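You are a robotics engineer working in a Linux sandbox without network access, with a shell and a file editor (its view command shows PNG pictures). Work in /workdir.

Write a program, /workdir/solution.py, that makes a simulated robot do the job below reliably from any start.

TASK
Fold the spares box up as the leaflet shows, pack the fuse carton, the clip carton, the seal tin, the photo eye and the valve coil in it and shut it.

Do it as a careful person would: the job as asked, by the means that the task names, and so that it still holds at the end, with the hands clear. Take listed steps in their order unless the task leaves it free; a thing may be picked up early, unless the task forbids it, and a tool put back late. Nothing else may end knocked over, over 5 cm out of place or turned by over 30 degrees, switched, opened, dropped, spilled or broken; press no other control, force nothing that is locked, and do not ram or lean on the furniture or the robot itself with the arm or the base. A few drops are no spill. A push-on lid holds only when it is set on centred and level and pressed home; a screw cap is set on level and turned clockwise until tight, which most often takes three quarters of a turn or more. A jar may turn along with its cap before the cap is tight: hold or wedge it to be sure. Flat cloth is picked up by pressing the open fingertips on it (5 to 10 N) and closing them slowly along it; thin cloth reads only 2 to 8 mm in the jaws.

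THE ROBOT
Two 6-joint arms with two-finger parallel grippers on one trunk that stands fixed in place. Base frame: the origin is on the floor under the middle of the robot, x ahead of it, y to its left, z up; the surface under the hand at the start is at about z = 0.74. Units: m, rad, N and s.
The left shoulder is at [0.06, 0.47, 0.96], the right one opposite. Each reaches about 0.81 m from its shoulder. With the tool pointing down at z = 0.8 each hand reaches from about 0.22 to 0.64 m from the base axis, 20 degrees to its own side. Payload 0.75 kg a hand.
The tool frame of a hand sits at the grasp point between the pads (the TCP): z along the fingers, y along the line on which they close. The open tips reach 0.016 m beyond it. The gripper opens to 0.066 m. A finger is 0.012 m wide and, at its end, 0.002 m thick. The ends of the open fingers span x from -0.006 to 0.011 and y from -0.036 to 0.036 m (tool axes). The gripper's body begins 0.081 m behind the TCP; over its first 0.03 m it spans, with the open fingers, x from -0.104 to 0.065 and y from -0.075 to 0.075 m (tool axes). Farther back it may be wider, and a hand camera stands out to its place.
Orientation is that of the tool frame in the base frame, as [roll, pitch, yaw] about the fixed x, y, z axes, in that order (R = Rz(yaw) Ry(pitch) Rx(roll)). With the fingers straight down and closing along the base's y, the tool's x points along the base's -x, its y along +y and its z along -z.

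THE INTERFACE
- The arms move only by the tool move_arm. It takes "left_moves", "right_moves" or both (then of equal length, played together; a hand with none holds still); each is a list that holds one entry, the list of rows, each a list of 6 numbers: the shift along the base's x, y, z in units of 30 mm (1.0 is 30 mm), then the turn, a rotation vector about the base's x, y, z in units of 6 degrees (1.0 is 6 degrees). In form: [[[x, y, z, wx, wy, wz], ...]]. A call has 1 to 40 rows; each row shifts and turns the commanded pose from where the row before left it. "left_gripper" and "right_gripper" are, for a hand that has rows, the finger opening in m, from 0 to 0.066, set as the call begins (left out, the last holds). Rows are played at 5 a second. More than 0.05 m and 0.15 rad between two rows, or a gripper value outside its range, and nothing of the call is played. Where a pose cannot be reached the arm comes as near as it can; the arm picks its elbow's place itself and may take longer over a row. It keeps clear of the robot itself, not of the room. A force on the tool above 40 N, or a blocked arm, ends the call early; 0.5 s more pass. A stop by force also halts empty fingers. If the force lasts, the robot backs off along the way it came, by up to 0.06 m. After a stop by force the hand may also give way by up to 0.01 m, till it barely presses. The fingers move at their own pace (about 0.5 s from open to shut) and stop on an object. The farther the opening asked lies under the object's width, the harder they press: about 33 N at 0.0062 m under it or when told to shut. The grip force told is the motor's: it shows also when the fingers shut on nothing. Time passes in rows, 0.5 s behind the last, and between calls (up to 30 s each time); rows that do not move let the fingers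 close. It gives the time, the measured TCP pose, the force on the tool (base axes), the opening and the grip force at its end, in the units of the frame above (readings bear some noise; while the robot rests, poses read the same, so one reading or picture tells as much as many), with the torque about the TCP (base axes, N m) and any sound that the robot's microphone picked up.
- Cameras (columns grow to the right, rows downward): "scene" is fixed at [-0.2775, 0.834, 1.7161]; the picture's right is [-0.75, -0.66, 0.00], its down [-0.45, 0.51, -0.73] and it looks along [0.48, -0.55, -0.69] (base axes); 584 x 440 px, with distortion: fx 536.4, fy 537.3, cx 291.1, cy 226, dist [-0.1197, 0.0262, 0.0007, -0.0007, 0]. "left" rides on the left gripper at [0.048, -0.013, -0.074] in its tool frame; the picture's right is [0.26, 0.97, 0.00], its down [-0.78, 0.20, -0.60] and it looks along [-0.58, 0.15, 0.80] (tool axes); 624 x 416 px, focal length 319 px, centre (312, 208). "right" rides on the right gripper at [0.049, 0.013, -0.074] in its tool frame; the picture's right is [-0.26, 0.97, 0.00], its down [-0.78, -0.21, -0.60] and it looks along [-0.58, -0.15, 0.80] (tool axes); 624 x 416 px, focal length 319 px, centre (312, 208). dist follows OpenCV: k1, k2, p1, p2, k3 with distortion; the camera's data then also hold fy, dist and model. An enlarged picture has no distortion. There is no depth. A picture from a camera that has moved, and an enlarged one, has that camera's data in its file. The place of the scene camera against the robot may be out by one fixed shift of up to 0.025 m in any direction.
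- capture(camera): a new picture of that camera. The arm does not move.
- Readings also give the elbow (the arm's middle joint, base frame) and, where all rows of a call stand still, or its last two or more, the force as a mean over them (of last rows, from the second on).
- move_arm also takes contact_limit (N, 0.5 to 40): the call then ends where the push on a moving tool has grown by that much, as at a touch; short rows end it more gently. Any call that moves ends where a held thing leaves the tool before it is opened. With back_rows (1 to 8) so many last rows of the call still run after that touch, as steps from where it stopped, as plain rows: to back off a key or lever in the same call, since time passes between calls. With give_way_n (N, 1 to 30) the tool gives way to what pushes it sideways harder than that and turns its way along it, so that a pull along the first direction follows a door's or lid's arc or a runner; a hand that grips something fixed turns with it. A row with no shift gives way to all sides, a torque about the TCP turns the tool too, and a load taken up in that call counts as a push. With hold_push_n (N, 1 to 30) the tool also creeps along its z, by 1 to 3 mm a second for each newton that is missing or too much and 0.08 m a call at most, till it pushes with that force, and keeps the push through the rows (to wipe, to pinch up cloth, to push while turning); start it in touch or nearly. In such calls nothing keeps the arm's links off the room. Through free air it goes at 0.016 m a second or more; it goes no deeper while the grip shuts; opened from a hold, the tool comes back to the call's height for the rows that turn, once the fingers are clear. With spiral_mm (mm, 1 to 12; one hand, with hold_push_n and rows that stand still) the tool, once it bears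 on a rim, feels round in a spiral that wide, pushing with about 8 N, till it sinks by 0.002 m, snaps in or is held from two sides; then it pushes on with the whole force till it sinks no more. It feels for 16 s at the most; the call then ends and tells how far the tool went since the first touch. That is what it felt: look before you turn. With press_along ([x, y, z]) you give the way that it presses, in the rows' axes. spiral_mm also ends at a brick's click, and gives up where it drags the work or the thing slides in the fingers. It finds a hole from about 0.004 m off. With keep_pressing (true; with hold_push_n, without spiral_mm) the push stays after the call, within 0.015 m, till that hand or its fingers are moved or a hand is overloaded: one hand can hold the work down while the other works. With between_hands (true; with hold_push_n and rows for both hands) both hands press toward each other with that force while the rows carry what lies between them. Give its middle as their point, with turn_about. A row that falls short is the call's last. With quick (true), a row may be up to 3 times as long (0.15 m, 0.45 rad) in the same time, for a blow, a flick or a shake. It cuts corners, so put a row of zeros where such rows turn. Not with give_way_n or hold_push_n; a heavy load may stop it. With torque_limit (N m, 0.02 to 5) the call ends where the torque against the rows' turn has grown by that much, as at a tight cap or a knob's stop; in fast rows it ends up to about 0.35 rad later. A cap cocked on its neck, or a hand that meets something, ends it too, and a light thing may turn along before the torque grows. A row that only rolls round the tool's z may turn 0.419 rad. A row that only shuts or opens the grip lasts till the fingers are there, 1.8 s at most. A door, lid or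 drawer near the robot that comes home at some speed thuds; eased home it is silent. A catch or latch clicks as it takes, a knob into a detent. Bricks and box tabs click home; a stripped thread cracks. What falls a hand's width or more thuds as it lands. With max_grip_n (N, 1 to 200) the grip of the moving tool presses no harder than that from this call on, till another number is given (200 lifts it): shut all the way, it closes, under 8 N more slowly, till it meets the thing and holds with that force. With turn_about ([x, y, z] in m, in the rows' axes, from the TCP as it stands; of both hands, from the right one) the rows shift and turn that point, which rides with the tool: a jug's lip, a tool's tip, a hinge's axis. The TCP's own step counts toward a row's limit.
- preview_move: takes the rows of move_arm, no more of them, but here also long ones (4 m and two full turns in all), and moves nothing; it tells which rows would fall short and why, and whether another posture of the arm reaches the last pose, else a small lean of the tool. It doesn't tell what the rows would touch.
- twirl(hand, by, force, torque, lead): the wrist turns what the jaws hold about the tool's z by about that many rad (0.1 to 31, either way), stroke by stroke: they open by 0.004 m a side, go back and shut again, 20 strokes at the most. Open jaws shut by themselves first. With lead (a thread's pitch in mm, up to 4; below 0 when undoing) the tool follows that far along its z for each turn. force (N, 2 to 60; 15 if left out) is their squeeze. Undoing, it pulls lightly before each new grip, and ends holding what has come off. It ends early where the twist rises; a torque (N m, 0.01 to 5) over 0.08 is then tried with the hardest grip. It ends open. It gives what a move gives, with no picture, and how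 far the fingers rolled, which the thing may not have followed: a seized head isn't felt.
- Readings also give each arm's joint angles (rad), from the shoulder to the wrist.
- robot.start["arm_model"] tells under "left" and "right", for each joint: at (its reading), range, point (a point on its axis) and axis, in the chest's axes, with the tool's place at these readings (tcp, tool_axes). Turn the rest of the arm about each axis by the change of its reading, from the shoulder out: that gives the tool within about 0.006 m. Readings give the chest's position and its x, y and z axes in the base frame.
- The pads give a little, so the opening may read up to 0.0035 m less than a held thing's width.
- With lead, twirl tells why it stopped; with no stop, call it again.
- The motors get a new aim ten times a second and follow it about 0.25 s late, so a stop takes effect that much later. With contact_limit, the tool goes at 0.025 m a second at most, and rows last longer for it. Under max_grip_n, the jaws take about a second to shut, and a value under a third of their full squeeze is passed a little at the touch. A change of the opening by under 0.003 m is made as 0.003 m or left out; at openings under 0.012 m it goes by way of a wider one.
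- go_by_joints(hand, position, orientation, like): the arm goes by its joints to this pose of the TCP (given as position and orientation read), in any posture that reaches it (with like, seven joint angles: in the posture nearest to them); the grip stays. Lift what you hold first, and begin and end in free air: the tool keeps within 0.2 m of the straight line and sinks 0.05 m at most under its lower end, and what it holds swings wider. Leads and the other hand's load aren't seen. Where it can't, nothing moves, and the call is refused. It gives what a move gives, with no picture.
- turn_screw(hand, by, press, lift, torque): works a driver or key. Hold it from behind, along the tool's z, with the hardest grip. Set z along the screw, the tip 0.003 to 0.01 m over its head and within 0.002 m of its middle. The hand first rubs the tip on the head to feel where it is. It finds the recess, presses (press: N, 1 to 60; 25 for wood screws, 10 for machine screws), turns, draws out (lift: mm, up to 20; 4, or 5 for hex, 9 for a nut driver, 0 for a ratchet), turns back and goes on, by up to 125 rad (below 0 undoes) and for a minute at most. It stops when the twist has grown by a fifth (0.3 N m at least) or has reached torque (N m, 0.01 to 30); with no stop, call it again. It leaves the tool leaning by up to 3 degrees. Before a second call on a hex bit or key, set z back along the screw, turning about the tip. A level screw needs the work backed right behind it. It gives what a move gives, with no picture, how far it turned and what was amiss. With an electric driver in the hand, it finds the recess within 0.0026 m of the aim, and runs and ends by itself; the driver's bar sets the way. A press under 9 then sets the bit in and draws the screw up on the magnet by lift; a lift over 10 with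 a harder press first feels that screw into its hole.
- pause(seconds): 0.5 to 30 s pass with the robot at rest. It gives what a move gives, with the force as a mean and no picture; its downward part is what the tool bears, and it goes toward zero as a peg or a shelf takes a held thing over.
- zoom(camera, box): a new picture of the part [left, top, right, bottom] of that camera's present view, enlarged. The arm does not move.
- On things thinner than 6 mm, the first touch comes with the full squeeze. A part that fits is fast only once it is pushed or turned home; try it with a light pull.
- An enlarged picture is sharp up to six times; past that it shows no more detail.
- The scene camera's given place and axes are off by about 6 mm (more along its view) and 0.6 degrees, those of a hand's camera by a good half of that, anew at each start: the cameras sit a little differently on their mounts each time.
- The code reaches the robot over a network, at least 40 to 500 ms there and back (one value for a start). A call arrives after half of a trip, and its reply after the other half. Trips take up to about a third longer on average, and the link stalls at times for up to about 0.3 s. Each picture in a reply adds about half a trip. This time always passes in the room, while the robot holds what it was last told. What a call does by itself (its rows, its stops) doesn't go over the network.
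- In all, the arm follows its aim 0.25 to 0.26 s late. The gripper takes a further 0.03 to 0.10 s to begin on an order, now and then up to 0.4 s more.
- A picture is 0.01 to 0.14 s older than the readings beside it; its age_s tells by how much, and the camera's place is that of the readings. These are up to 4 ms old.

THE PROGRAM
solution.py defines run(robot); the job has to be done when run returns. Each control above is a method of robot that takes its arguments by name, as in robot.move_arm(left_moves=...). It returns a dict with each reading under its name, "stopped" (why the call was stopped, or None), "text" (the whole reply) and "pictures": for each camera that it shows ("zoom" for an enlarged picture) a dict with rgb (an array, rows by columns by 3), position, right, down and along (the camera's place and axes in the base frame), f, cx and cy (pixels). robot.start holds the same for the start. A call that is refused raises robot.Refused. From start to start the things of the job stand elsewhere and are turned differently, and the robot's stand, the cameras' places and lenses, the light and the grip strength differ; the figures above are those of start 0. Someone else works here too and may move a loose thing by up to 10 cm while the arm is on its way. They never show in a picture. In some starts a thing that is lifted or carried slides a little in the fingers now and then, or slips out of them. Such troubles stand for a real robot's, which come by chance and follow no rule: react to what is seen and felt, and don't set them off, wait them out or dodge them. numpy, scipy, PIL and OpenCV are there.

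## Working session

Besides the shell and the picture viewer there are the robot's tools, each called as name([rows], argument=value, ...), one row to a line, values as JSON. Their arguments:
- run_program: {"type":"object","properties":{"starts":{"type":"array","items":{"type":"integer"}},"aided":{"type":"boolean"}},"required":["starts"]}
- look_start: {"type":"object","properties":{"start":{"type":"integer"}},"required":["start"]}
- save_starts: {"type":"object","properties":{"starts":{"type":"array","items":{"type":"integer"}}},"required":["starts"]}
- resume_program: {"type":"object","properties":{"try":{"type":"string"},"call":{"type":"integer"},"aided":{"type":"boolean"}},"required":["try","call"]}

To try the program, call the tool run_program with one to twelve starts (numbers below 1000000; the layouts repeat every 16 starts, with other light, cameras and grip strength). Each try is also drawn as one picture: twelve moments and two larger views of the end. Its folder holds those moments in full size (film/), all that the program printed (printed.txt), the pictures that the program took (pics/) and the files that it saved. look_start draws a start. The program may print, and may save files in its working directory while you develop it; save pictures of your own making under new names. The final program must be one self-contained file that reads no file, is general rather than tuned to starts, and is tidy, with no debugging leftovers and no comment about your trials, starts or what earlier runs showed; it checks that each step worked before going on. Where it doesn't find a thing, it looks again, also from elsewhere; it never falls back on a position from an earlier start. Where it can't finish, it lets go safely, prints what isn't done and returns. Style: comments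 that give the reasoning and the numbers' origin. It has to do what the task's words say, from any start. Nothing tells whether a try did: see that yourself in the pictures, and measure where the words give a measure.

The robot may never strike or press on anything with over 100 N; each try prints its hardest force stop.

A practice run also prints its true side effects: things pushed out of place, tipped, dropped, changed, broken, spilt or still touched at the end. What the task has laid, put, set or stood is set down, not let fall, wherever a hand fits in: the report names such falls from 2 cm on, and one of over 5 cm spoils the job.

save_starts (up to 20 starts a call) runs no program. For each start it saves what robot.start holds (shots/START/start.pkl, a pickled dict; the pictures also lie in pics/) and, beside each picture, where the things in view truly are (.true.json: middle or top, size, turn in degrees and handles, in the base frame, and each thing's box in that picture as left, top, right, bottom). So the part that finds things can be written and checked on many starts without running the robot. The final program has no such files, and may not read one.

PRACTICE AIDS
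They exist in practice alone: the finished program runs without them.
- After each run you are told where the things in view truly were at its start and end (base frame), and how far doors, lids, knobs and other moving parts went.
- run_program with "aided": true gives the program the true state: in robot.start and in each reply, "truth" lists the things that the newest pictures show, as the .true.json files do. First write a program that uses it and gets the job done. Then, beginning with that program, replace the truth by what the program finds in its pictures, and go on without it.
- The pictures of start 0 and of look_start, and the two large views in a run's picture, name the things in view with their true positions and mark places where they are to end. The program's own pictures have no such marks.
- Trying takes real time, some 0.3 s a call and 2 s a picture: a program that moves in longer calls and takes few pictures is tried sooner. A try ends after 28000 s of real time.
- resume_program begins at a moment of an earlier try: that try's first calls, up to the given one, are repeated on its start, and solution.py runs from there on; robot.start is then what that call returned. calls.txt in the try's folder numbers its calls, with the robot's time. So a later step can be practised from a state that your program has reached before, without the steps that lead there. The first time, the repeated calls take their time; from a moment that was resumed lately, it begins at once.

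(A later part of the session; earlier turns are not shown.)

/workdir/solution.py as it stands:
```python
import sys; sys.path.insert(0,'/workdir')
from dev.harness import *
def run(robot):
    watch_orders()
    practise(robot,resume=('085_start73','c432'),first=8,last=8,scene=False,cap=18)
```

```bash
cd /workdir; cat src/d_box.py src/f_bench.py
```

```text
# ----------------------------------------------------------------------------------- the box
# Measured on pictures of the flat blank. The box's frame has its origin under the middle of
# the base, y toward the lid and x away from the robot. Hinges lie in the middle of the card.

CARD = 3.0
SIDE_X, END_Y, EAR_Y = 96.4, 81.6, 78.2  # hinges of the sides, the end walls and the ears
TOP_Y, INNER_Y, EDGE_Y = 134.7, 141.5, 192.8  # the front wall's two further hinges, its edge
LID_Y, FLAP_Y, WING_X = 134.5, 287.6, 92.0
SIDE_HEIGHT, WING_DEPTH, FLAP_DEPTH = 53.6, 45.0, 44.4
NEAR, FAR = -1, 1
FRONT, BACK = -1, 1

Panel = namedtuple('Panel', 'parent hinge axis outline')


def side(u):
    return 'near side' if u == NEAR else 'far side'


def ear(u, v):
    return side(u).replace('side', 'front ear' if v == FRONT else 'back ear')


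def wing(u):
    return side(u).replace('side', 'wing')


def blank_panels():
    def whole(*half):
        return [*half, *[(-x, y) for x, y in half[::-1]]]

    panels = {
        'base': (None, (0, 0), X, whole((SIDE_X, -END_Y), (SIDE_X, END_Y))),
        'front wall': ('base', (0, -END_Y), -X, whole((98, -TOP_Y), (98, -END_Y))),
        'wall top': ('front wall', (0, -TOP_Y), -X, whole((94.2, -INNER_Y), (94.2, -TOP_Y))),
        'inner wall': ('wall top', (0, -INNER_Y), -X, whole((91.3, -EDGE_Y), (94.2, -INNER_Y))),
        'back wall': ('base', (0, END_Y), X, whole((96.6, END_Y), (96.6, LID_Y))),
        'lid': ('back wall', (0, LID_Y), X, whole((WING_X, LID_Y), (WING_X, FLAP_Y))),
        'flap': ('lid', (0, FLAP_Y), X, whole((87, FLAP_Y), (75.6, FLAP_Y + FLAP_DEPTH))),
    }
    for u in (NEAR, FAR):
        panels[side(u)] = ('base', (u * SIDE_X, 0), -u * Y, vec(u, 1) * [
            (SIDE_X, -EAR_Y), (150, -EAR_Y), (150, EAR_Y), (SIDE_X, EAR_Y)])
        for v in (FRONT, BACK):
            panels[ear(u, v)] = (side(u), (0, v * EAR_Y), v * X, vec(u, v) * [
                (99.5, EAR_Y), (148, EAR_Y), (148, 118), (138, 138.2), (99.5, 138.2)])
        panels[wing(u)] = ('lid', (u * WING_X, 0), -u * Y, vec(u, 1) * [
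            (WING_X, 139), (110, 147), (125, 165), (137, 189.7), (137, 263), (WING_X, 279.5)])
        panels[side(u).replace('side', 'tab')] = ('inner wall', (0, 0), X, vec(u, -1) * [
            (36, EDGE_Y), (37.5, 195.8), (69.5, 195.8), (71, EDGE_Y)])
    return {name: Panel(parent, vec(*hinge, CARD / 2), axis, np.array(outline, float))
            for name, (parent, hinge, axis, outline) in panels.items()}


PANELS = blank_panels()
HINGES = [name for name in PANELS if name != 'base' and 'tab' not in name]
EARS = [name for name in HINGES if name.endswith(' ear')]
STOPPED = ('front wall', 'wall top', 'back wall', 'lid')  # other panels keep these from going past square


def rims(outline):
    """Start, end and outward normal of each edge of a convex outline."""
    for a, b in zip(outline, np.roll(outline, -1, axis=0)):
        normal = unit(vec(b[1] - a[1], a[0] - b[0]))
        yield a, b, normal * np.sign(normal @ (a - outline.mean(axis=0)))


def panel_points(outline):
    """Points all over a panel, for keeping the hands clear of it."""
    grid = np.array(list(product(*map(np.arange, outline.min(axis=0), outline.max(axis=0), (9, 9)))))
    for a, _, normal in rims(outline):
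        grid = grid[(grid - a) @ normal <= 0]
    points = np.vstack([grid] + [np.linspace(a, b, int(length(b - a) / 5) + 2) for a, b, _ in rims(outline)])
    return np.c_[points, np.full(len(points), CARD / 2)]


POINTS = {name: panel_points(panel.outline) for name, panel in PANELS.items()}


class Box:
    """Where the box lies (x, y, yaw) and how far its creases are folded."""

    def __init__(self, place, angles=None):
        self.place = np.array(place, float)
        self.angles = dict.fromkeys(HINGES, 0.0) | (angles or {})
        # 1 with the lid to the robot's left. The blank is symmetric, so the other case is
        # the same job in a mirror.
        self.hand = 1 if np.cos(self.place[2]) > 0 else -1

    def changed(self, angles=None, place=None):
        box = Box(self.place if place is None else place, self.angles | (angles or {}))
        box.hand = self.hand
        return box

    def frame(self):
        return on_table(*self.place) @ np.diag([self.hand, 1, 1, 1])

    def point(self, p):
        return apply(self.frame(), p)

    def along(self, v):
        return self.frame()[:3, :3] @ v

    def frames(self):
        frames = {'base': self.frame()}
        for name, panel in list(PANELS.items())[1:]:
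            fold = np.radians(self.angles.get(name, 0)) * panel.axis
            frames[name] = frames[panel.parent] @ turn_about(panel.hinge, fold)
        return frames

    def cloud(self):
        return np.vstack([apply(T, POINTS[name]) for name, T in self.frames().items()])


def on_lid(back, lid, r, depth=0):
    """The point r from the lid's hinge and depth to its inside, with these two creases folded."""
    return (vec(0, END_Y, CARD / 2) + (LID_Y - END_Y) * ray(back)
            + r * ray(back + lid) + depth * ray(back + lid + 90))


def on_inner_wall(front, roll, r, share):
    """A point on the inner wall's outside; the wall top takes that share of the whole roll."""
    point = (vec(0, END_Y, CARD / 2) + (TOP_Y - END_Y) * ray(front)
             + (INNER_Y - TOP_Y) * ray(front + min(90, share * roll))
             + r * ray(front + roll) - CARD / 2 * ray(front + roll + 90))
    return point * (1, -1, 1)
# --------------------------------------------------------------------------------- the bench

MIDDLE_X = 375.0  # both arms reach all of the box here, and the hands clear the robot's platform
PIN_FORCE = 18.0  # more than the crease's moment asks, yet safely under the robot's force stop


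def finger_pose(box, tip, z, closing, width, camera):
    """One fingertip at tip and the other that far along the closing line; all in box axes."""
    closing = unit(box.along(closing))
    x = cross(closing, box.along(z))
    R = tool_axes(cross(x, closing), x * np.sign(x @ box.along(camera)))
    return tip_at(box.point(tip) + closing * width / 2, R)


def leaning_pose(box, arm, tip, z, closing, width, camera, toward, least=0):
    """The same, with the wrist leant about the closing line as far as the arm's reach asks."""
    def at(lean):
        return finger_pose(box, tip, unit(z) * cosd(lean) - toward * sind(lean), closing, width, camera)

    leans = np.arange(least, 46, 5)
    return at(np.interp(20 - REACH, [-arm.span(at(lean)) for lean in leans], leans))


def grip_pose(box, tip, z, camera):
    """The middle between the fingertips at tip; all in box axes."""
    R = tool_axes(box.along(z), box.along(camera))
    return pose(R, box.point(tip) - R @ TIP)


def pressing_pose(arm, point, tilt, swing=0, roll=0):
    """Shut fingertips on the point, the wrist tilted toward the shoulder, the camera toward the robot."""
    away = rotation(swing * UP) @ unit((point - arm.shoulder) * (1, 1, 0))
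    R = tool_axes(away * sind(tilt) - UP * cosd(tilt), arm.side * cross(away, UP))
    return tip_at(point, R @ rotation(arm.side * roll * UP))


def roomiest_press(arm, points, shift, obstacles):
    """The pose to press on one of the points that keeps clearest of the obstacles; or None.

    It also has to be within reach once it is shifted so far.
    """
    best, chosen = -10, None  # the hand's shape errs on the large side
    for point, tilt, swing, roll in product(points, range(8, 49, 8), (0, -0.5, 0.5), np.arange(8) * np.pi / 4):
        T = pressing_pose(arm, point, tilt, swing, roll)
        margin = min(apply(T, BODY_POINTS)[:, 2].min(), clearance(T, 0, obstacles) - 5)
        for there in (T, shifted(T, shift)):
            ease = arm.ease(there, PIN_FORCE) if margin > best else 0
            margin = min(margin, ease) if ease > 0 else -99
        if margin > best:
            best, chosen = margin, T
    return chosen


def viewing_pose(arm, target, heading, slant, distance):
    """The target shows 15 degrees above the picture's middle, where no finger hides it."""
    sight = heading * sind(slant) - UP * cosd(slant)
    R = tool_axes(sight, -heading) @ tool_axes(arm.mount[:3, :3] @ vec(0, -sind(15), cosd(15)), X).T
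    return pose(R, target - distance * sight - R @ arm.mount[:3, 3])


class Bench(Rig):
    """What is known of the box and the parts, and the moves that all steps share."""

    def __init__(self, robot):
        super().__init__(robot)
        self.box = None
        self.near_x = None  # where a panel's edge is put to be pinched from the robot's side
        self.lies = {}  # how each part lay when it was last seen
        self.tints = {}
        self.pins = {}  # for an arm that pins the box, the step that it does so for

    def arm_at(self, end):
        """The arm on the side of the box's FRONT or BACK."""
        return self.left if end * self.box.hand > 0 else self.right

    def arm_near(self, point):
        return self.left if point[1] > 0 else self.right

    def other(self, arm):
        return self.right if arm is self.left else self.left

    # ---- getting about

    def way_out(self, arm, q):
        """Up until the box is cleared, then toward the arm's own side; the wrist stays as it is."""
        start = arm.tool(q)[:3, 3]
        top = self.box.cloud()[:, 2].max() if self.box else 0
        rise = max(0, max(120, top + 45) - start[2])
        aside = arm.side * 80 * np.clip((250 - arm.side * start[1]) / 150, 0, 1) * Y
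        shares = np.linspace(0, 1, int(rise / 25) + 2)[1:] ** 1.4  # setting off gently
        shifts = [*np.outer(shares, rise * UP), rise * UP + aside / 2, rise * UP + aside]
        return [q := arm.carry(q, start + shift) for shift in shifts]

    def travel(self, arm, T, width):
        self.pins.pop(arm, None)
        goal, = arm.follow([T])
        up, down = self.way_out(arm, arm.aim), self.way_out(arm, goal)[::-1]
        path = arm.glide(up[-1], down[0]) + down[1:] + [goal]
        if arm.aimed()[2, 3] > 200:
            path = arm.glide(arm.aim, down[0]) + down[1:] + [goal]
        elif abs(width - arm.width) > 3:  # the fingers move only once they are clear
            self.play({arm: up}, take_up=False)
        else:
            path = up + path
        self.play({arm: path}, {arm: width}, take_up=False, max_grip_n=200)

    def withdraw(self, *arms):
        """Hands that are near the box go up and to their own sides."""
        near = [arm for arm in arms if arm.aimed()[2, 3] < 115 or arm.side * arm.aimed()[1, 3] < 170]
        for arm in near:
            self.pins.pop(arm, None)
        if near:
            self.play({arm: self.way_out(arm, arm.aim) for arm in near}, take_up=False)

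    def park(self, arm):
        self.travel(arm, pose(tool_axes(-UP, -X), (320, arm.side * 400, 260)), OPEN)

    def make_room(self, arm, poses):
        """Get the arm off the box and out of the way of these poses of the other hand."""
        self.withdraw(arm)
        if min(clearance(T, OPEN, hand_points(arm.aimed(), OPEN)) for T in poses) < 25:
            self.park(arm)

    def let_go(self):
        """From any state: stop pushing, loosen the fingers, back off along them, withdraw."""
        self.pins.clear()
        for arm in self.arms:
            if arm.tool()[2, 3] < 200:
                self.relax(arm)
                loose = {arm: arm.width + 8} if arm.width > 1 else None
                away = arm.carry(arm.q, backed(arm.tool(), 40)[:3, 3])
                self.play({arm: [arm.q] * 2 + arm.glide(arm.q, away)}, loose, {arm: np.zeros(3)}, max_grip_n=200)
        self.withdraw(*self.arms)

    # ---- looking

    def view(self, arm):
        view = View(self.photograph(arm), arm, self.tints.get(arm))
        self.tints[arm] = view.tint  # from the first picture, which shows mostly table
        return view

    def views(self, arm, target, heading, distance, slants=(25, 15, 5, 35, 45)):
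        """Pictures of the target, each from another side."""
        other = self.other(arm)
        obstacles = np.vstack([hand_points(other.aimed(), other.width)] + ([self.box.cloud()] if self.box else []))
        for turn in (0, 0.6, -0.6, 1.2, -1.2):
            for slant in slants:
                T = viewing_pose(arm, target, rotation(turn * UP) @ heading, slant, distance)
                if T[0, 3] > 215 and arm.ease(T) > 0 and clearance(T, OPEN, obstacles) > 25:
                    self.travel(arm, T, OPEN)
                    yield self.view(arm)
                    break

    def see(self, end, y, expected=None, **how):
        """Measure the box about that y, with the arm at that end. expected: creases just worked."""
        arm, expected, before = self.arm_at(end), expected or {}, self.box
        self.box = box = before.changed(expected)

        def guesses(view):
            shapes = (box, before)[:1 + bool(expected)]  # it may have sprung back, or slid instead of folding
            yield from shapes
            for shape in shapes:
                for place in search_box(view, shape, box.place[2] + np.radians(np.arange(-40, 41, 5)))[:2]:
                    yield shape.changed(place=place)

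        for view in self.views(arm, box.point((0, y, 20)), -arm.side * Y, 320, **how):
            for guess in guesses(view):
                if found := measure_box(view, guess, expected):
                    self.box = found
                    return
        raise Trouble('the box is not to be made out')

    def find_blank(self):
        for arm, x, y in ((self.left, 420, 30), (self.right, 420, -30), (self.left, 420, 200), (self.right, 420, -200)):
            for view in self.views(arm, vec(x, y, 0), X, 400):
                # The blank looks much the same end for end, so both ways round are tried.
                boxes = [Box(search_box(view, Box((x, y, 0)), np.radians(np.arange(start, start + 180, 5)))[0])
                         for start in (-90, 90)]
                sighting, box = max(((sight_blank(view, box), box) for box in boxes), key=lambda s: s[0].share)
                if sighting.share > GOOD_SHARE:
                    self.box = box
                    return sighting
            self.park(arm)
        raise Trouble('the blank is not to be found')

    def calibrate(self):
        """The first arm looks again at the end, which shows whether the blank has lain still."""
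        for arm in sorted(self.arms, key=lambda arm: -arm.side * arm.tool()[1, 3]):
            self.park(arm)
            self.view(arm)
        for _ in range(3):
            sightings = [self.find_blank()]
            first, guess = sightings[0].arm, self.box.place
            for arm, number in ((first, 7), (self.other(first), 8), (first, 1)):
                for q in calibration_views(arm, self.box, number):
                    self.play({arm: arm.glide(arm.aim, q) + [q]}, take_up=False)
                    sighting = sight_blank(self.view(arm), self.box)
                    if sighting.share > GOOD_SHARE:
                        sightings.append(sighting)
                    place, misfits = adjust(self.arms, sightings, guess)
                    self.box = Box(place)
                self.park(arm)
            if len(sightings) >= 13 and sightings[-1].arm is first and misfits.max() < 8:
                # The blank was laid where the table bears it and nothing is in its way.
                self.near_x = np.clip(place[0] - 150, 255, 275)
                return
        raise Trouble('the views of the blank do not agree')

    # ---- pinning and moving the box

    def press(self, arm, T, force):
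        self.travel(arm, lifted(T, 12), 0)
        self.settle(arm, 3)
        arm.touch = TIP
        path = arm.line(lifted(T, 1), 5)
        shares = [0] * (len(path) - 1) + [0.15, 0.4, 0.7, 1]  # a push that came sooner would make it strike
        self.play({arm: path + path[-1:] * 3}, push={arm: np.outer(shares, -force * UP)})
        if length(difference(arm.tool(), T)[:3]) > 15:
            raise Trouble('a hand does not come down to press')
        if arm.trim_press():
            self.bear_down(arm, force)

    def bear_down(self, arm, force):
        for _ in range(2):
            self.play({arm: [arm.aim]}, {arm: 0}, {arm: -force * UP}, take_up=False)
            if not arm.trim_press():
                return

    def drag(self, steps, forces):
        """Pressing hands take along what they press on, in short legs, pulling harder where they lag.

        The table holds back with 0.3 of their press, and a fingertip would slip at twice that.
        The pull starts at half of it: the arms are soft, and too much would carry them far past.
        """
        pulls = {arm: 0.15 * forces[arm] * unit(poses[-1][:3, 3] - arm.aimed()[:3, 3] + 1e-6) * (1, 1, 0)
                 for arm, poses in steps.items()}
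        rows = max(map(len, steps.values()))
        for k in range(0, rows + 20, 5):
            self.play({arm: arm.follow(poses[k:k + 5] or poses[-1:]) for arm, poses in steps.items()},
                      push={arm: pulls[arm] - forces[arm] * UP for arm in steps}, take_up=k == 0)
            lags = {arm: difference(arm.tool(), arm.aimed())[:3] * (1, 1, 0) for arm in steps}
            if k + 5 >= rows and max(map(length, lags.values())) < 5:
                break
            for arm, lag in lags.items():
                arm.trim_press()
                pull = pulls[arm] + 0.7 * arm.spring(lag) * (1, 1, 0)
                pulls[arm] = pull * min(1, 0.6 * forces[arm] / length(pull))
        for arm, lag in lags.items():  # it stays where it has got to
            arm.aim = arm.carry(arm.aim, arm.aimed()[:3, 3] - lag)

    def slide(self, arm, shift, force):
        shares = np.linspace(0, 1, int(length(shift) / 10) + 2)
        self.drag({arm: [shifted(arm.aimed(), share * shift) for share in shares]}, {arm: force})

    def square(self, goal):
        """Both hands press the blank, on base and lid, and bring it to the goal."""
        start = self.box.place
        spots = {self.arm_at(FRONT): (0, -30, CARD), self.arm_at(BACK): (0, 200, CARD)}

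        def pressing(arm, share):
            point = self.box.changed(place=start + share * (goal - start)).point(spots[arm])
            tilts = np.arange(5, 61, 5)
            spans = [-arm.span(pressing_pose(arm, point, tilt)) for tilt in tilts]
            return pressing_pose(arm, point, np.interp(45 - REACH, spans, tilts))

        # A hand that hardly moves is the pivot. Pressing hard, it would brake the other.
        ways = {arm: length(difference(pressing(arm, 0), pressing(arm, 1))[:3]) + 1 for arm in spots}
        forces = {arm: 7 + 11 * way / max(ways.values()) for arm, way in ways.items()}
        for arm in self.arms:
            self.park(arm)
        for arm in spots:
            self.press(arm, pressing(arm, 0), forces[arm])
        shares = np.linspace(0, 1, int(max(ways.values()) / 8) + 3)[1:]
        self.drag({arm: [lifted(pressing(arm, share), 1) for share in shares] for arm in spots}, forces)
        self.box = self.box.changed(place=goal)
        self.withdraw(*self.arms)
        self.see(FRONT, -60)

    def squared_place(self, x, y):
        """The place at x and y, square to the robot; y counts toward the lid."""
        return vec(x, y * self.box.hand, np.pi * np.round(self.box.place[2] / np.pi))

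    def set_up(self, step, end, look_at, x, y, spots, hands, folds=()):
        """Bring the box to x, y for the arm at that end to work on, and pin it with the other.

        hands(box) gives poses of the working hand, and folds are states of the box, that the
        pinning hand has to keep clear of.
        """
        worker, arm, goal = self.arm_at(end), self.arm_at(-end), self.squared_place(x, y)
        for _ in range(5):
            shift = self.box.changed(place=goal).point(look_at * Y) - self.box.point(look_at * Y)
            pinned = self.pins.get(arm) == step and arm.force[2] > 3
            # A pinned box may stray a little farther before it is worth the trouble.
            askew = abs(self.box.place[2] - goal[2]) > np.radians(12 if pinned else 9)
            if pinned and not askew and length(shift) < 12:
                return
            if not pinned and not askew:
                self.pins.pop(arm, None)
                there = self.box.changed(place=self.box.place + shift)
                obstacles = np.vstack([hand_points(T, OPEN) for T in hands(there)]
                                      + [there.changed(fold).cloud() for fold in [{}, *folds]])
                T = roomiest_press(arm, [there.point((*spot, CARD)) for spot in spots], -shift,
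                                   obstacles[obstacles[:, 2] > 8][::2])
                if T is not None:
                    self.make_room(worker, [shifted(T, 120 * UP - shift), shifted(T, -shift), T])
                    self.press(arm, shifted(T, -shift), PIN_FORCE)
                    self.pins[arm] = step
            if askew or self.pins.get(arm) != step:
                self.square(goal)
                continue
            if length(shift) > 9:
                before = arm.tool()
                self.slide(arm, shift, 15)
                self.bear_down(arm, PIN_FORCE)
                self.box = self.box.changed(place=self.box.place + difference(before, arm.tool())[:3] * (1, 1, 0))
            self.see(end, look_at)
            tip = apply(inverse(self.box.frame()) @ arm.tool(), TIP)
            if length(tip[:2] - spots).min() > 18:  # the box has slid from under the fingers
                self.withdraw(arm)
        if self.pins.get(arm) != step:
            raise Trouble('the box does not come into place')

    def until(self, done, step, tries, look_again):
        """Repeat a step, which begins from whatever state it finds, until its work is done."""
        reason = f'it is not done after {tries} tries'
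        for attempt in range(tries):
            if done():
                return
            try:
                step(attempt)
            except Trouble as trouble:
                reason = str(trouble)
                self.let_go()
                look_again()
        if not done():
            raise Trouble(reason)

    def recheck(self, end, y, *names):
        """For until(): a look that takes these creases as unknown."""
        return lambda: self.see(end, y, {name: self.box.angles[name] for name in names})
```

```bash
cd /workdir; cat dev/harness.py; cat dev/sol.sh; cat dev/locks.py; cat dev/lg.sh
```

```text
"""practice harness: solution.py = 'from dev.harness import *; def run(robot): practise(robot, ...)'"""
import copy,sys,os,pickle,time,traceback,gzip; sys.path.insert(0,'/workdir')
import numpy as np, kit
from kit import *
np.set_printoptions(linewidth=220,suppress=True,legacy='1.25')
S=dict(every={},bench=None,n=0,last={},shown={},oracle=False,gauge=np.zeros(3),seen=0,scene=True,step='')
class Counter:
    def __init__(s,robot): s._r=robot; s.start=robot.start; s.Refused=robot.Refused
    def __getattr__(s,k):
        f=getattr(s._r,k)
        def g(**kw):
            if S['n']>S.get('cap',1e9): S['cap']=1e9; raise RuntimeError('call cap')
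            S['n']+=1; r=f(**kw); S['last']=r; S['every'].update(truth(r)); log_call(k,kw,r); return r
        return g
def log(*a):
    with open('log.txt','a') as f: print(*a,file=f)
def truth(r=None): return {t['name'].replace('spares box ','').replace('spares box','base'):t for t in (r or S['last']).get('truth',[])}
def true_name(n,hand):
    for u,w in ((NEAR,'near'),(FAR,'far')):
        if n.startswith(w): return ('left' if u*hand<0 else 'right')+n[len(w):].replace('wing','lid wing')
    return 'lid flap' if n=='flap' else n
def true_angles(hand,t): return {n:t[true_name(n,hand)]['now'] for n in HINGES if true_name(n,hand) in t}
def true_place(box,t):
    A=[];B=[]
    for n,p in (('front wall',(0,-END_Y)),('back wall',(0,END_Y)),('near side',(-SIDE_X,0)),('far side',(SIDE_X,0))):
        if true_name(n,box.hand) in t: A.append((p[0]*box.hand,p[1])); B.append(1000*np.array(t[true_name(n,box.hand)]['pivot'][:2]))
    if len(A)<2: return None
    A=np.array(A);B=np.array(B); a=A-A.mean(0); b=B-B.mean(0)
    y=np.arctan2((a[:,0]*b[:,1]-a[:,1]*b[:,0]).sum(),(a*b).sum()); y=box.place[2]+wrapped(y-box.place[2])
    return np.r_[B.mean(0)-rotation(y*UP)[:2,:2]@A.mean(0),y]
def short(n): return n.replace('far wing','fwg').replace('near wing','nwg') if 'wing' in n else ''.join(w[0] for w in n.split()) if ' ' in n else n
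def log_call(kind,kw,r):
    b=S['bench']
    if b is None or kind in('capture','zoom'): return
    st=[f.name+':%d'%f.lineno for f in traceback.extract_stack() if f.filename.endswith('kit.py') and f.name not in('send','order','play','note','go','squeeze','pause','until','step','<lambda>','settle')]
    if kind=='pause' and st and st[-1].startswith('photo'): return
    out='%d %.0fs %s'%(S['n'],r.get('clock',0),'>'.join(st[-2:]))+(' pause' if kind=='pause' else '')
    for a in b.arms:
        if a.name+'_moves' in kw:
            a=copy.copy(a); a.read(r); T=a.tool(); tips=apply(T,[low_corner(T[:3,:3])+k*a.width/2*Y for k in ((1,-1) if a.width>3 else (0,))])
            if b.box: tips=apply(inverse(b.box.frame()),tips)
            out+=' | %s %s e%.1f w%.0f/%.0f F%s'%(a.name[0],tips.ravel().round().astype(int).tolist(),length(difference(T,a.aimed())[:3]),a.width,r.get(a.name+'_grip_force',0),a.force.round().astype(int).tolist())
    if b.box:
        t=truth(r); now={short(n):round(v) for n,v in true_angles(b.box.hand,t).items()}
        if 'base' in t: now['B']=(*(np.array(t['base']['centre'])*1000).round().astype(int).tolist(),int(t['base']['yaw']),t['base']['tilt'])
        out+=' '+' '.join('%s=%s'%(k,v) for k,v in now.items() if S['shown'].get(k,0)!=v); S['shown'].update(now)
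        if any('lock_tabs' in x for x in st) and 'inner wall' in t: out+=' <%.1f %.1f %.1f>'%(t.get('front wall',{'now':0})['now'],t.get('wall top',{'now':0})['now'],t.get('wall top',{'now':0})['now']+t['inner wall']['now'])
    log(out.replace(', ',','),r.get('heard') or '',('STOP '+r['stopped'][:S.get('stoplen',70)]) if r.get('stopped') else '')
def scene(b):
    t={**S['every'],**truth()}
    if S['scene'] and 'truth' in S['last']: t={**t,**truth(b.robot.capture(camera='scene'))}
    return t
def zoom(b,p=(0,0,30),size=200):
    pic=S['scene_pic']; C=np.stack([pic['right'],pic['down'],pic['along']],1); c=C.T@((b.box.point(p)+TABLE_HEIGHT*UP)/1000-pic['position'])
    u,v=pic['f']*c[:2]/c[2]+(pic['cx'],pic['cy']); h=size/1000*pic['f']/c[2]
    b.robot.zoom(camera='scene',box=[int(max(0,u-h)),int(max(0,v-h*.75)),int(min(583,u+h)),int(min(439,v+h*.75))])
def dump(kind,**d):
    S['seen']+=1; os.makedirs('data',exist_ok=True); pickle.dump(d,open('data/%03d_%s.pkl'%(S['n'],kind),'wb'))
_init=View.__init__
def init(s,picture,arm,tint=None):
    _init(s,picture,arm,tint); s.raw=dict(picture=picture,camera=s.camera,tint=s.tint,arm=arm.name,q=s.q,errors=arm.errors); s.t=truth(); s.n=S['n']
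    if type(S['robot']).__name__!='Fake': dump('view',raw=s.raw,truth=s.t,gauge=S['gauge'],step=S['step'],box=S['bench'].box)
View.__init__=init
_mb=kit.measure_box
def mb(view,box,unsure=()):
    if type(S['robot']).__name__=='Fake': return box
    found=_mb(view,box,unsure); t=scene(S['bench']); true=None
    if t:
        p=true_place(box,t); true=box.changed(true_angles(box.hand,t),None if p is None else p+S['gauge'])
    dump('box',view=view.n,box=box,unsure=list(unsure),true=true,found=found)
    f=found or box; names=[n for n in HINGES if n in unsure or (true and abs(f.angles[n]-true.angles[n])>3)]
    log('  SEE',view.n,'ok' if found else 'NONE',(f.place*[1,1,57.3]).round(1),'err',((f.place-true.place)*[1,1,57.3]).round(1) if true else '',' '.join('%s %.0f'%(n,f.angles[n])+('(%.0f)'%true.angles[n] if true else '') for n in names))
    if S['oracle'] and true:
        true.angles={n:(v if abs(v)>0.8 else 0.0) for n,v in true.angles.items()}; return true
    return found
kit.measure_box=mb
_mp=kit.measure_part
def mp(view,part):
    if type(S['robot']).__name__=='Fake': return S['robot'].part(view,part)
    lie=_mp(view,part); t=view.t.get(part.name)
    if lie:
        e=''
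        if t: e='err %s yaw %.0f'%((lie.pose[:2,3]-1000*np.array(t['centre'][:2])-S['gauge'][:2]).round(1),np.degrees(wrapped(2*(np.arctan2(lie.pose[1,0],lie.pose[0,0])-np.radians(t['yaw'])))/2))
        log('  PART',view.n,part.name,lie.pose[:2,3].round(),lie.size if lie.size!=part.size else '',e)
    return lie
kit.measure_part=mp
_sb=kit.sight_blank
def sb(view,box):
    if type(S['robot']).__name__=='Fake': return Sighting(view.arm,view.q,inverse(on_table(*S['robot'].place))@view.camera,np.eye(6)*1e-8,1-abs(box.hand-Box(S['robot'].place).hand)/2)
    s=_sb(view,box); log('  BLANK',view.n,'share %.2f'%s.share,box.place.round(2)); return s
kit.sight_blank=sb
_tr=Trouble.__init__
def tri(s,*a):
    _tr(s,*a); log('  TROUBLE',a,[f.name+':%d'%f.lineno for f in traceback.extract_stack() if f.filename.endswith('kit.py')][-4:])
Trouble.__init__=tri
_send=Rig.send
def send(b,*a):
    r=_send(b,*a)
    if r=='by force': log('  SILENT STOP')
    return r
Rig.send=send
_see=Bench.see
def see(b,*a,**k):
    _see(b,*a,**k)
    if type(S['robot']).__name__!='Fake': checkpoint(b,'c%d'%S['n'],quiet=True)
Bench.see=see
def checkpoint(b,name,quiet=False):
    rb=b.robot; b.robot=None; pickle.dump((b,{k:S[k] for k in('n','gauge','scene_pic','shown')}),open('%s.ckpt'%name,'wb')); b.robot=rb; quiet or log('CKPT',name,'call',S['n'])
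def begin(robot,resume=None,oracle=False,scene=True):
    S.update(robot=robot,oracle=oracle,scene=scene)
    if isinstance(resume,list):
        def off(c):
            b,d=pickle.load(open('/workdir/runs/%s/%s.ckpt'%c,'rb')); return sum(abs(a.q-np.array(robot.start[a.name+'_joint angles'])[JOINTS]).sum() for a in b.arms)
        resume=min(resume,key=off); print('resume',resume,round(off(resume),3))
    if resume:
        b,d=pickle.load(open('/workdir/runs/%s/%s.ckpt'%resume,'rb')); S.update(d); b.robot=Counter(robot)
    else: b=Bench(Counter(robot)); S['scene_pic']={k:v for k,v in robot.start['pictures']['scene'].items() if k!='rgb'}
    S['bench']=b
    for a in b.arms: a.__dict__.setdefault('push',-18*UP*a.load.any()); a.__dict__.setdefault('grip',0); a.__dict__.setdefault('cargo',0)
    if type(robot).__name__=='Fake': robot.adopt(b)
    return b
def practise(robot,resume=None,first=0,last=99,oracle=False,scene=True,skip=(),cap=200):
    b=begin(robot,resume,oracle,scene); done=[]; T0=time.time()
    for k,(what,step,*args) in enumerate(STEPS):
        if k<first or k>last or k in skip: continue
        log('=====',k,what); S['step']=what; n=S['n']; S['cap']=n+cap; t0=time.time()
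        try: step(b,*args)
        except Trouble as t:
            print('FAILED',k,what,t); break
        except Exception:
            print('CRASH',k,what,traceback.format_exc()[-700:]); break
        if k==0 and 'truth' in S['last']:
            p=true_place(b.box,{**S['every'],**globals()['scene'](b)}); S['gauge']=np.zeros(3) if p is None else b.box.place-p; log('gauge',S['gauge'].round(3),[a.errors.round(3) for a in b.arms])
        checkpoint(b,k+1); done.append('%d:%d'%(k,S['n']-n))
    S['cap']=1e9; print('real %.0f s'%(time.time()-T0),'calls',' '.join(done),'total',S['n'])
    if last==99:
        b.let_go()
        for a in b.arms: b.park(a)
        b.pause(10)
    if b.box: zoom(b)
    return b
def number():
    import re; m=re.search(r'start(\d+)',os.getcwd()); return int(m.group(1)) if m else 0
def tricks(drop=None,spring=False):
    """provoke the rare cases: a part falls into the box, the lid springs open"""
    if drop is not None:
        _s=Rig.settle
        def settle(b,arm,within,*a):
            if arm.cargo and within==4 and S['step']=='pack the '+PARTS[drop].name and not S.get('dropped'):
                S['dropped']=1; log('  TRICK drop'); b.squeeze(arm,OPEN,200); b.squeeze(arm,0,12)
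            _s(b,arm,within,*a)
        Rig.settle=settle
    if spring:
        _t=kit.tuck_flap
        def tuck(b,front,back):
            kit.tuck_flap=_t; log('  TRICK spring'); b.pins.clear()
            b.play({back:[back.aim]+back.line(backed(back.aimed(),60),8)},{back:OPEN})
            b.play({front:[front.aim]*2+front.line(backed(lifted(front.aimed(),3),70),10)})
        kit.tuck_flap=tuck
def fumble(plan):
    """dev only: let parts go at given places. plan: {part index: (x,y,z) in box axes for the fingertips}"""
    _s=Rig.settle
    def settle(b,arm,within,*a):
        for k,p in list(plan.items()):
            if arm.cargo and within==4 and S['step']=='pack the '+PARTS[k].name:
                del plan[k]; log('  TRICK fumble',p); q=arm.aim; T=arm.aimed()
                goal=arm.carry(q,b.box.point((p[0],p[1],0))*(1,1,0)+T[2,3]*UP); b.play({arm:arm.glide(q,goal)+[goal]})
                goal=arm.carry(goal,arm.aimed()[:3,3]*(1,1,0)+(p[2]+16)*UP); b.play({arm:arm.glide(arm.aim,goal)+[goal]})
                b.squeeze(arm,OPEN,200); w=arm.cargo; arm.cargo=0; b.play({arm:arm.glide(arm.aim,arm.carry(arm.aim,arm.aimed()[:3,3]+45*UP))}); b.squeeze(arm,0,12); arm.cargo=w; b.play({arm:[arm.aim]})
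        _s(b,arm,within,*a)
    Rig.settle=settle
_pr=kit.measure_propped
def pr(views,part):
    l=_pr(views,part)
    if len(views)>2:
        t=next((v.t[part.name] for v in views if part.name in v.t),None)
        log('  PROPPED',len(views),part.name,l and (middle_of(l).round(),round(np.degrees(np.arccos(min(1,abs(l.pose[2,2])))))),t and ((1000*np.array(t['centre'])+(*S['gauge'][:2],-740)).round(),t.get('tilt')))
    return l
kit.measure_propped=pr
def watch_orders():
    """log believed order minus the order that the force readings imply (TCP, mm)"""
    _s=Rig.send
    def send(b,*a):
        r=_s(b,*a); out=''
        for arm in b.arms:
            *links,_=arm.chain(arm.q); axes=np.array([l[:3,:3]@x for l,x in zip(links,arm.axes)])
            f=arm.q+arm.sag(arm.q)-arm.give(arm.q,np.zeros(3),arm.force); g=f-axes@(1000*np.array(S['last'][arm.name+'_torque']))/STIFFNESS
            out+=' %s F%s %s %s'%(arm.name[0],arm.force.round().astype(int).tolist(),*[np.r_[d[:3],np.degrees(length(d[3:]))].round(1).tolist() for d in (difference(arm.chain(x)[-1],arm.command) for x in (f,g))])
        log('     ORD',out.replace(', ',',')); return r
    Rig.send=send
#!/bin/bash
# dev/sol.sh "args of practise"
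cd /workdir; python build.py dev
cat > solution.py <<F
import sys; sys.path.insert(0,'/workdir')
from dev.harness import *
def run(robot): practise(robot,$1)
F
"""each attempt to lock the tabs: python dev/locks.py GLOB.."""
import glob,re,sys
for g in sys.argv[1:]:
  for f in sorted(glob.glob('/workdir/runs/%s*/log.txt'%g)):
    t=open(f).read()
    if '===== 8 ' not in t: continue
    L=t.split('===== 8 ')[1].split('===== 9')[0].split('\n'); st={}; out=[]; cur=None; last=None; stop=0
    for l in L:
        for k,v in re.findall(r'\b(fw|wt|iw|bw)=(-?\d+)',l): st[k]=int(v)
        b=re.search(r'B=\((-?\d+),(-?\d+),(\d+),',l)
        if b: st['z']=int(b.group(3))-741
        m=re.search(r'\| [lr] \[(-?\d+),(-?\d+),(-?\d+),(-?\d+),(-?\d+),(-?\d+)\] e([\d.]+) w(\d+)/(\d+) F\[(.*?)\]',l)
        if 'left the tool' in l and 'roll_through' in l: stop+=1
        if not m: continue
        if re.search(r'>lock_tabs:',l):
            if cur is None: cur=dict(z0=last[0],w0=last[1],bz=last[2],n=0,stop=stop,click=0); stop=0
            cur['n']+=1; cur['z']=int(m.group(3)); cur['wt']=st.get('wt'); cur['w']=int(m.group(8))
            if 'click' in l: cur['click']+=l.count('click')
        elif cur and not re.search(r'lock_tabs:\d+>',l):
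            out.append('%s[z%d w%d b%d s%d>z%d wt%d]'%('OK' if cur['click'] else 'no',cur['z0'],cur['w0'],cur['bz'],cur['stop'],cur['z'],cur['wt'])); cur=None
        last=(int(m.group(3)),int(m.group(8)),st.get('z',0))
    print(f[14:17],f.split('start')[1].split('/')[0],' '.join(out))
#!/bin/bash
# dev/lg.sh RUN from to : compact log between call numbers
f=$(ls -d /workdir/runs/$1*|head -1)/log.txt
awk -v a=$2 -v b=$3 '{ if ($1 ~ /^[0-9]+$/) n=$1+0; else if ($1=="SEE") n=$2+0; if (n>=a && n<=b) print }' $f | grep -v "PART" | sed -E 's/ [0-9]+s [a-z_]+:[0-9]+>/ /; s/:[0-9]+//; s/ \| / /; s/ +$//; s/STOP stopped in row/STOP/' | cut -c1-${4:-170}
```

```bash
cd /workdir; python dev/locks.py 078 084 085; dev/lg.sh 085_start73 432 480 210
```

```text
078 44 OK[z24 w20 b1 s1>z24 wt80]
078 50 OK[z26 w22 b1 s2>z28 wt80]
078 51 OK[z26 w22 b1 s3>z29 wt80]
078 52 OK[z28 w23 b1 s2>z28 wt79]
078 53 no[z27 w22 b2 s2>z26 wt72] OK[z19 w24 b0 s0>z20 wt80]
078 54 OK[z23 w22 b0 s1>z24 wt80]
078 55 no[z27 w22 b2 s3>z28 wt76] no[z47 w36 b0 s0>z52 wt64] no[z29 w48 b1 s0>z39 wt15] no[z26 w21 b1 s2>z24 wt72] no[z19 w21 b0 s0>z16 wt71] no[z19 w23 b0 s0>z17 wt70] no[z18 w22 b0 s0>z15 wt70] no[z20 w22 b0 s0>z20 wt67]
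078 56 no[z26 w23 b2 s2>z27 wt87] OK[z23 w22 b0 s0>z21 wt79]
078 57 OK[z25 w23 b1 s2>z25 wt80]
078 58 no[z26 w22 b1 s1>z25 wt77] OK[z18 w23 b0 s0>z19 wt80]
078 59 no[z22 w25 b0 s0>z24 wt90] no[z25 w22 b1 s2>z28 wt74] OK[z18 w24 b0 s0>z18 wt80]
078 60 no[z23 w25 b0 s0>z21 wt69] OK[z20 w22 b0 s0>z18 wt79]
084 61 no[z31 w23 b0 s3>z34 wt81] OK[z25 w22 b0 s2>z25 wt79]
084 62 no[z21 w25 b0 s0>z20 wt90] OK[z27 w21 b3 s2>z25 wt79]
084 63 OK[z23 w24 b0 s1>z24 wt80]
084 64 OK[z26 w22 b2 s2>z24 wt80]
084 65 no[z26 w24 b0 s2>z30 wt90] OK[z23 w23 b0 s0>z24 wt79]
084 66 no[z25 w22 b0 s2>z30 wt91] no[z23 w22 b0 s0>z21 wt69] no[z18 w23 b0 s0>z16 wt78]
084 67 no[z23 w25 b1 s1>z24 wt69] OK[z19 w22 b0 s0>z19 wt80]
084 68 OK[z30 w22 b2 s2>z28 wt80]
084 69 no[z27 w22 b1 s2>z26 wt69] OK[z18 w23 b0 s0>z18 wt80]
084 70 OK[z27 w22 b1 s2>z27 wt80]
084 71 OK[z25 w23 b1 s1>z25 wt80]
084 72 no[z27 w22 b2 s2>z25 wt68] OK[z19 w24 b0 s0>z18 wt79]
085 73 no[z28 w22 b1 s2>z30 wt93] no[z27 w22 b0 s1>z30 wt83] no[z26 w24 b0 s1>z28 wt70] OK[z18 w22 b0 s0>z18 wt80]
085 74 OK[z23 w24 b0 s0>z25 wt79]
085 75 OK[z24 w23 b1 s1>z26 wt79]
085 76 OK[z25 w23 b1 s1>z25 wt80]
085 77 no[z22 w25 b0 s0>z24 wt89] no[z24 w51 b0 s0>z22 wt52] no[z25 w49 b0 s0>z27 wt43] OK[z26 w22 b2 s2>z25 wt80]
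085 78 OK[z27 w23 b2 s2>z25 wt80]
085 79 OK[z25 w23 b2 s2>z25 wt80]
085 80 no[z30 w24 b0 s3>z32 wt71] OK[z21 w22 b0 s0>z21 wt80]
  SEE 432 ok [382.3 -19.7  -5.9] err [ 0.  -0.3 -0.1] front wall 51(51) wall top 40(58) inner wall 42(21) far front ear 85(89)
433 travel r [-2,-109,76,-2,-146,32] e3.0 w57/0 F[-3,-3,3]
434 roll_front r [-2,-108,77,-2,-145,34] e1.9 w57/0 F[-1,0,-4]
435 arc r [3,-44,71,3,-89,35] e3.5 w57/1 F[-1,-2,-4] fw=79 wt=64
436 roll_through r [1,-44,67,2,-89,41] e3.6 w52/1 F[-4,-5,2] fw=82 wt=66 iw=22
437 roll_through r [0,-39,53,0,-86,39] e2.1 w49/0 F[-4,-6,2] fw=86 wt=77 iw=25
438 roll_through r [0,-40,41,0,-83,38] e2.9 w43/0 F[-5,-5,2] fw=90 wt=86 iw=28 nfe=90 fs=89 ffe=91
439 roll_through r [1,-46,31,1,-83,34] e3.5 w37/2 F[-6,-8,6] wt=96 iw=34 fs=90
440 roll_through r [2,-54,22,2,-83,25] e2.2 w29/1 F[2,4,2] wt=97 iw=55 ffe=90 B=(384,-17,741,-5,0)  STOP 3 (right hand): the held thing left the tool; the comma
441 roll_through l [1,53,4] e6.9 w0/16 F[0,0,9] iw=52
442 roll_through l [1,53,4] e7.1 w0/15 F[1,-1,11]
443 roll_through r [1,-53,26,1,-82,29] e4.5 w29/3 F[6,7,-5] iw=50
444 roll_through r [3,-59,26,3,-81,29] e8.7 w22/5 F[4,4,4] wt=98 iw=59 B=(385,-16,741,-5,0)  STOP 2 (right hand): the held thing left the tool; the comma
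445 roll_through l [1,54,4] e7.6 w0/16 F[1,-2,7]
446 roll_through l [1,54,4] e7.7 w0/16 F[3,-2,12]
447 roll_through r [3,-59,28,3,-80,31] e10.4 w22/5 F[-6,-8,-1] iw=60 B=(385,-16,742,-5,0)
448 lock_tabs r [4,-60,27,4,-81,30] e2.3 w20/17 F[6,5,-2] wt=97 iw=61 B=(386,-16,742,-5,0)
449 lock_tabs r [3,-60,29,3,-79,30] e1.7 w19/19 F[6,6,-4] wt=96 iw=62
450 lock_tabs r [4,-61,30,4,-79,30] e1.0 w18/18 F[5,3,-2] fw=89 iw=64 B=(386,-16,741,-5,0)
451 lock_tabs r [4,-62,30,4,-79,29] e1.5 w18/17 F[5,5,-4] B=(386,-15,741,-5,0)
452 lock_tabs r [4,-62,31,4,-79,29] e1.2 w17/16 F[5,6,-4]
453 lock_tabs r [4,-63,31,4,-80,29] e1.1 w17/15 F[5,5,-4]
454 lock_tabs r [4,-63,31,4,-79,29] e1.2 w17/16 F[5,5,-3]
455 lock_tabs r [4,-62,32,4,-79,30] e3.1 w17/15 F[-5,-7,4]
456 lock_tabs r [4,-63,31,4,-80,30] e5.2 w17/15 F[-8,-10,7]
457 lock_tabs r [4,-62,30,4,-79,30] e8.0 w17/16 F[-9,-12,12]
458 lock_tabs r [5,-61,30,5,-79,31] e11.0 w18/17 F[-10,-11,13] fw=90 wt=93 iw=67 B=(386,-15,741,-4,0)
459 relax r [5,-61,30,5,-79,31] e0.6 w18/17 F[-4,-4,-1] B=(386,-15,742,-4,0)
460 roll_through r [4,-52,29,4,-80,32] e8.9 w28/1 F[-6,-7,4] fw=89 wt=92 iw=54 fs=89 B=(386,-15,741,-4,0)
461 roll_through r [1,-44,27,1,-82,30] e1.9 w37/1 F[6,7,0] fw=87 wt=86 iw=52 ffe=89
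462 roll_through r [-2,-39,35,-2,-83,33] e3.5 w44/1 F[6,8,-3] fw=85 wt=77 iw=49
463 roll_through r [-1,-42,50,-1,-88,37] e1.6 w48/1 F[4,5,-3] fw=76 wt=70 iw=45
464 roll_through r [-1,-44,62,0,-90,36] e2.6 w52/0 F[5,4,-3] fw=73 wt=63 iw=40 fs=88 ffe=88
465 roll_through r [0,-41,55,0,-87,41] e3.5 w48/0 F[-5,-5,2] fw=78 wt=67 ffe=89
466 roll_through r [1,-40,40,1,-82,37] e2.3 w42/0 F[-5,-6,3] fw=85 wt=77 iw=45
467 roll_through r [0,-45,31,0,-81,33] e3.1 w37/0 F[-4,-6,3] fw=88 wt=85 iw=50 fs=89 ffe=90
468 roll_through r [-2,-51,24,-1,-80,27] e4.1 w29/4 F[2,3,1] fw=89 wt=92 iw=57 B=(387,-14,741,-4,0)  STOP 3 (right hand): the held thing left the tool; the comma
469 roll_through l [3,55,4] e9.8 w0/15 F[2,1,8] fw=88 B=(387,-15,741,-4,0)
470 roll_through l [3,55,4] e9.6 w0/15 F[0,-2,11]
471 roll_through r [1,-50,30,1,-79,33] e9.0 w30/2 F[-6,-7,0] fw=90 wt=88 iw=55
472 roll_through r [2,-57,27,2,-79,31] e10.4 w22/4 F[-5,-7,8] wt=95 iw=63 fs=90 B=(388,-14,741,-4,0)
473 lock_tabs r [2,-59,28,2,-78,30] e1.0 w19/16 F[3,6,3] wt=93 iw=66
474 lock_tabs r [2,-60,29,2,-78,30] e0.7 w18/20 F[2,3,-1] fw=89 iw=68
475 lock_tabs r [2,-62,30,2,-78,30] e0.8 w16/19 F[5,5,2] wt=90 iw=72 fs=89
476 lock_tabs r [2,-62,31,2,-78,30] e1.2 w16/17 F[5,6,3] iw=73
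477 lock_tabs r [2,-62,32,2,-78,30] e1.1 w16/17 F[5,5,1] wt=88 iw=75
478 lock_tabs r [2,-63,32,2,-78,30] e1.1 w15/16 F[5,5,1] iw=76
479 lock_tabs r [2,-63,32,2,-78,29] e1.6 w15/16 F[4,6,0]
480 lock_tabs r [2,-62,32,2,-77,30] e2.3 w15/16 F[-7,-7,8]
```

```bash
cd /workdir; grep -n "click" runs/085_start73/log.txt | cut -c1-60; dev/lg.sh 085_start73 496 545 170 | grep -v " l \["; echo; grep -n "click" runs/085_start76/log.txt | cut -c1-40; grep -B16 -A3 click runs/085_start76/log.txt | grep -v "| l" | cut -c1-170| sed -E 's/ [0-9]+s [a-z_]+:[0-9]+>/ /'
```

```text
504:541 1080s roll_front:1738>lock_tabs:1715 | r [2,-72,18,2
496 roll_through r [-1,-52,26,-1,-81,30] e5.3 w28/1 F[1,1,-5] wt=85
497 roll_through r [0,-56,26,0,-80,30] e9.2 w24/2 F[-6,-6,3] fw=90 wt=89 iw=69
498 lock_tabs r [0,-60,28,0,-77,30] e0.8 w17/15 F[5,6,-1] wt=80 iw=84 nfe=91 ffe=91 B=(389,-13,741,-4,0)
499 lock_tabs r [0,-62,29,1,-78,30] e0.4 w16/13 F[2,5,-1] iw=86 nfe=90 ffe=90
500 lock_tabs r [1,-63,30,1,-77,30] e0.8 w14/21 F[2,4,-1] fw=89 wt=79 iw=90
501 lock_tabs r [1,-65,30,1,-77,30] e1.3 w12/20 F[3,4,-1] wt=73 iw=98
502 lock_tabs r [0,-65,31,1,-77,30] e0.8 w12/19 F[2,5,-2] iw=99 fs=88
503 lock_tabs r [0,-65,30,1,-77,30] e1.6 w12/20 F[-8,-9,4] fw=90 wt=72 iw=100
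504 lock_tabs r [1,-64,30,1,-76,31] e5.3 w12/20 F[-9,-9,7] wt=70 iw=102
505 lock_tabs r [0,-64,29,0,-77,30] e7.7 w12/20 F[-10,-12,12]
506 lock_tabs r [1,-63,28,2,-77,30] e10.1 w13/20 F[-12,-16,17] iw=103 nfe=91 ffe=91 B=(389,-13,741,-3,0)
507 relax r [1,-64,28,2,-77,30] e0.7 w13/20 F[-6,-8,0] B=(390,-12,741,-3,0)
508 roll_through r [3,-50,23,3,-80,27] e5.0 w30/0 F[6,8,-1] fw=88 wt=73 iw=80 nfe=90 fs=89 ffe=89
509 roll_through r [1,-46,26,1,-83,28] e2.7 w38/0 F[7,8,-3] fw=87 wt=72 iw=73
510 roll_through r [1,-41,39,1,-84,36] e1.0 w43/0 F[5,7,-2] fw=84 wt=63 iw=64
511 roll_through r [0,-42,51,0,-89,38] e2.1 w48/0 F[5,5,-3] fw=73 wt=58 iw=59 ffe=88
512 roll_through r [1,-45,61,1,-91,36] e3.4 w52/0 F[6,4,-5] fw=68 wt=57
513 arc r [0,-96,74,0,-129,34] e1.1 w52/0 F[4,2,-5] fw=52 fs=88
514 travel r [7,-152,129,6,-184,88] e1.8 w52/0 F[5,2,-4]
515 travel r [-21,-168,228,44,-161,221] e2.8 w66/0 F[-6,-5,-2]
  SEE 517 ok [389.7 -13.5  -3.3] err [ 0.7 -0.4 -0.1] front wall 51(52) wall top 59(57) inner wall 56(59) near front ear 86(90)
521 travel r [-23,-196,225,42,-192,219] e1.2 w66/0 F[-5,-4,-1]
  SEE 523 ok [366.4 -27.5  -4.2] err [-0.2 -0.6  0.1] near front ear 86(90)
529 travel r [-24,-197,227,41,-192,219] e2.1 w66/0 F[-5,-4,-2]
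  SEE 531 ok [381.5 -20.4  -3.7] err [-0.3 -0.8 -0.1] near front ear 86(90)
532 travel r [-2,-89,62,-2,-119,26] e2.8 w47/0 F[-3,-3,3]
533 roll_front r [0,-88,64,0,-118,28] e0.8 w47/0 F[-4,-2,2]
534 arc r [1,-43,47,1,-89,36] e1.5 w47/1 F[-6,-6,4] fw=80 iw=60 fs=92 ffe=104
535 roll_through r [3,-48,31,2,-83,33] e4.0 w35/1 F[-5,-7,3] fw=90 wt=68 iw=68 fs=88 ffe=90
536 roll_through r [3,-56,23,3,-84,27] e3.5 w28/1 F[-5,-9,4] fw=89 wt=76 iw=78 B=(382,-18,741,-3,0)
537 roll_through r [1,-62,18,1,-84,22] e1.5 w22/3 F[-2,-5,4] fw=90 wt=80 iw=84 fs=89 ffe=91 B=(383,-18,741,-3,0)
538 lock_tabs r [2,-73,19,2,-82,21] e4.4 w9/20 F[3,2,5] wt=70 iw=110 ffe=90
539 lock_tabs r [2,-72,19,2,-82,21] e3.6 w9/20 F[4,1,2]
540 lock_tabs r [2,-72,19,2,-83,21] e4.8 w11/20 F[-9,-15,9] wt=76 iw=104
541 lock_tabs r [2,-72,18,2,-84,21] e6.9 w13/20 F[-11,-18,13] wt=80 iw=101 click, click
542 relax r [3,-72,18,3,-85,21] e0.9 w13/20 F[4,1,5] B=(383,-17,741,-3,0)
543 roll_front r [3,-63,16,3,-92,23] e1.1 w30/0 F[4,4,0] wt=79 iw=100
544 travel r [7,-140,97,3,-169,104] e5.0 w30/0 F[5,6,-2]
545 travel r [-28,-166,225,37,-160,218] e5.4 w66/0 F[-5,-5,-2]

417:446 1093s roll_front:1738>lock_tabs:
430 roll_front:1734 | r [0,-108,78,0,-144,34] e0.9 w57/0 F[3,2,-4]   
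431 arc:1731 | r [2,-46,70,2,-91,35] e1.9 w57/1 F[0,-1,-4] fw=76 wt=66 iw=25  
432 roll_through:1728 | r [1,-43,66,1,-89,40] e2.7 w52/0 F[-3,-4,2] fw=82 wt=65  
433 roll_through:1728 | r [2,-40,53,1,-86,40] e2.7 w48/0 F[-4,-5,3] fw=85 wt=76 iw=28  
434 roll_through:1728 | r [0,-40,40,0,-83,38] e2.6 w43/0 F[-3,-5,3] fw=90 wt=85 iw=32 nfe=90 ffe=90  
435 roll_through:1728 | r [0,-46,30,0,-83,32] e1.6 w37/1 F[-4,-6,5] wt=96 iw=38 B=(376,-21,741,-6,0)  
436 roll_through:1728 | r [2,-54,25,2,-82,28] e3.8 w28/3 F[-5,-7,7] wt=98 iw=52 B=(377,-21,741,-5,0)  
437 roll_through:1728 | r [3,-59,25,3,-82,28] e7.3 w23/15 F[-4,-4,1] wt=97 iw=61 B=(377,-20,742,-5,0)  STOP stopped in row 2 (right hand): the held 
440 roll_through:1728 | r [3,-59,25,3,-81,29] e8.0 w23/15 F[-6,-10,-1]   
441 lock_tabs:1710 | r [4,-65,27,4,-81,29] e1.6 w16/29 F[3,1,-4] wt=77 iw=91 nfe=91 ffe=91 B=(378,-20,742,-5,0)  
442 lock_tabs:1710 | r [4,-71,27,4,-80,27] e2.5 w8/28 F[4,4,-6] wt=70 iw=111 nfe=90 ffe=90 B=(378,-19,742,-5,0)  
443 lock_tabs:1711 | r [5,-71,28,5,-80,28] e1.8 w9/17 F[2,2,-6] iw=110  
444 lock_tabs:1715 | r [5,-70,27,5,-79,28] e2.1 w9/16 F[-6,-10,-1] wt=74 iw=106 B=(379,-19,742,-5,0)  
445 lock_tabs:1715 | r [6,-70,26,7,-80,27] e4.9 w10/17 F[-8,-11,2] wt=79 iw=102 B=(380,-18,741,-4,0)  
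446 lock_tabs:1715 | r [8,-69,25,8,-81,28] e8.0 w12/18 F[-8,-13,6] wt=80 iw=101 B=(381,-18,741,-4,0) click, click 
447 relax:497 | r [8,-69,26,8,-80,28] e0.7 w12/18 F[-2,-4,-2] B=(381,-18,742,-4,0)  
448 roll_front:1739 | r [8,-60,24,8,-89,30] e0.7 w30/0 F[0,0,-1] iw=100 B=(381,-18,741,-4,0)  
449 travel:1161 | r [20,-136,105,17,-165,110] e5.3 w30/0 F[5,5,-2]   
```

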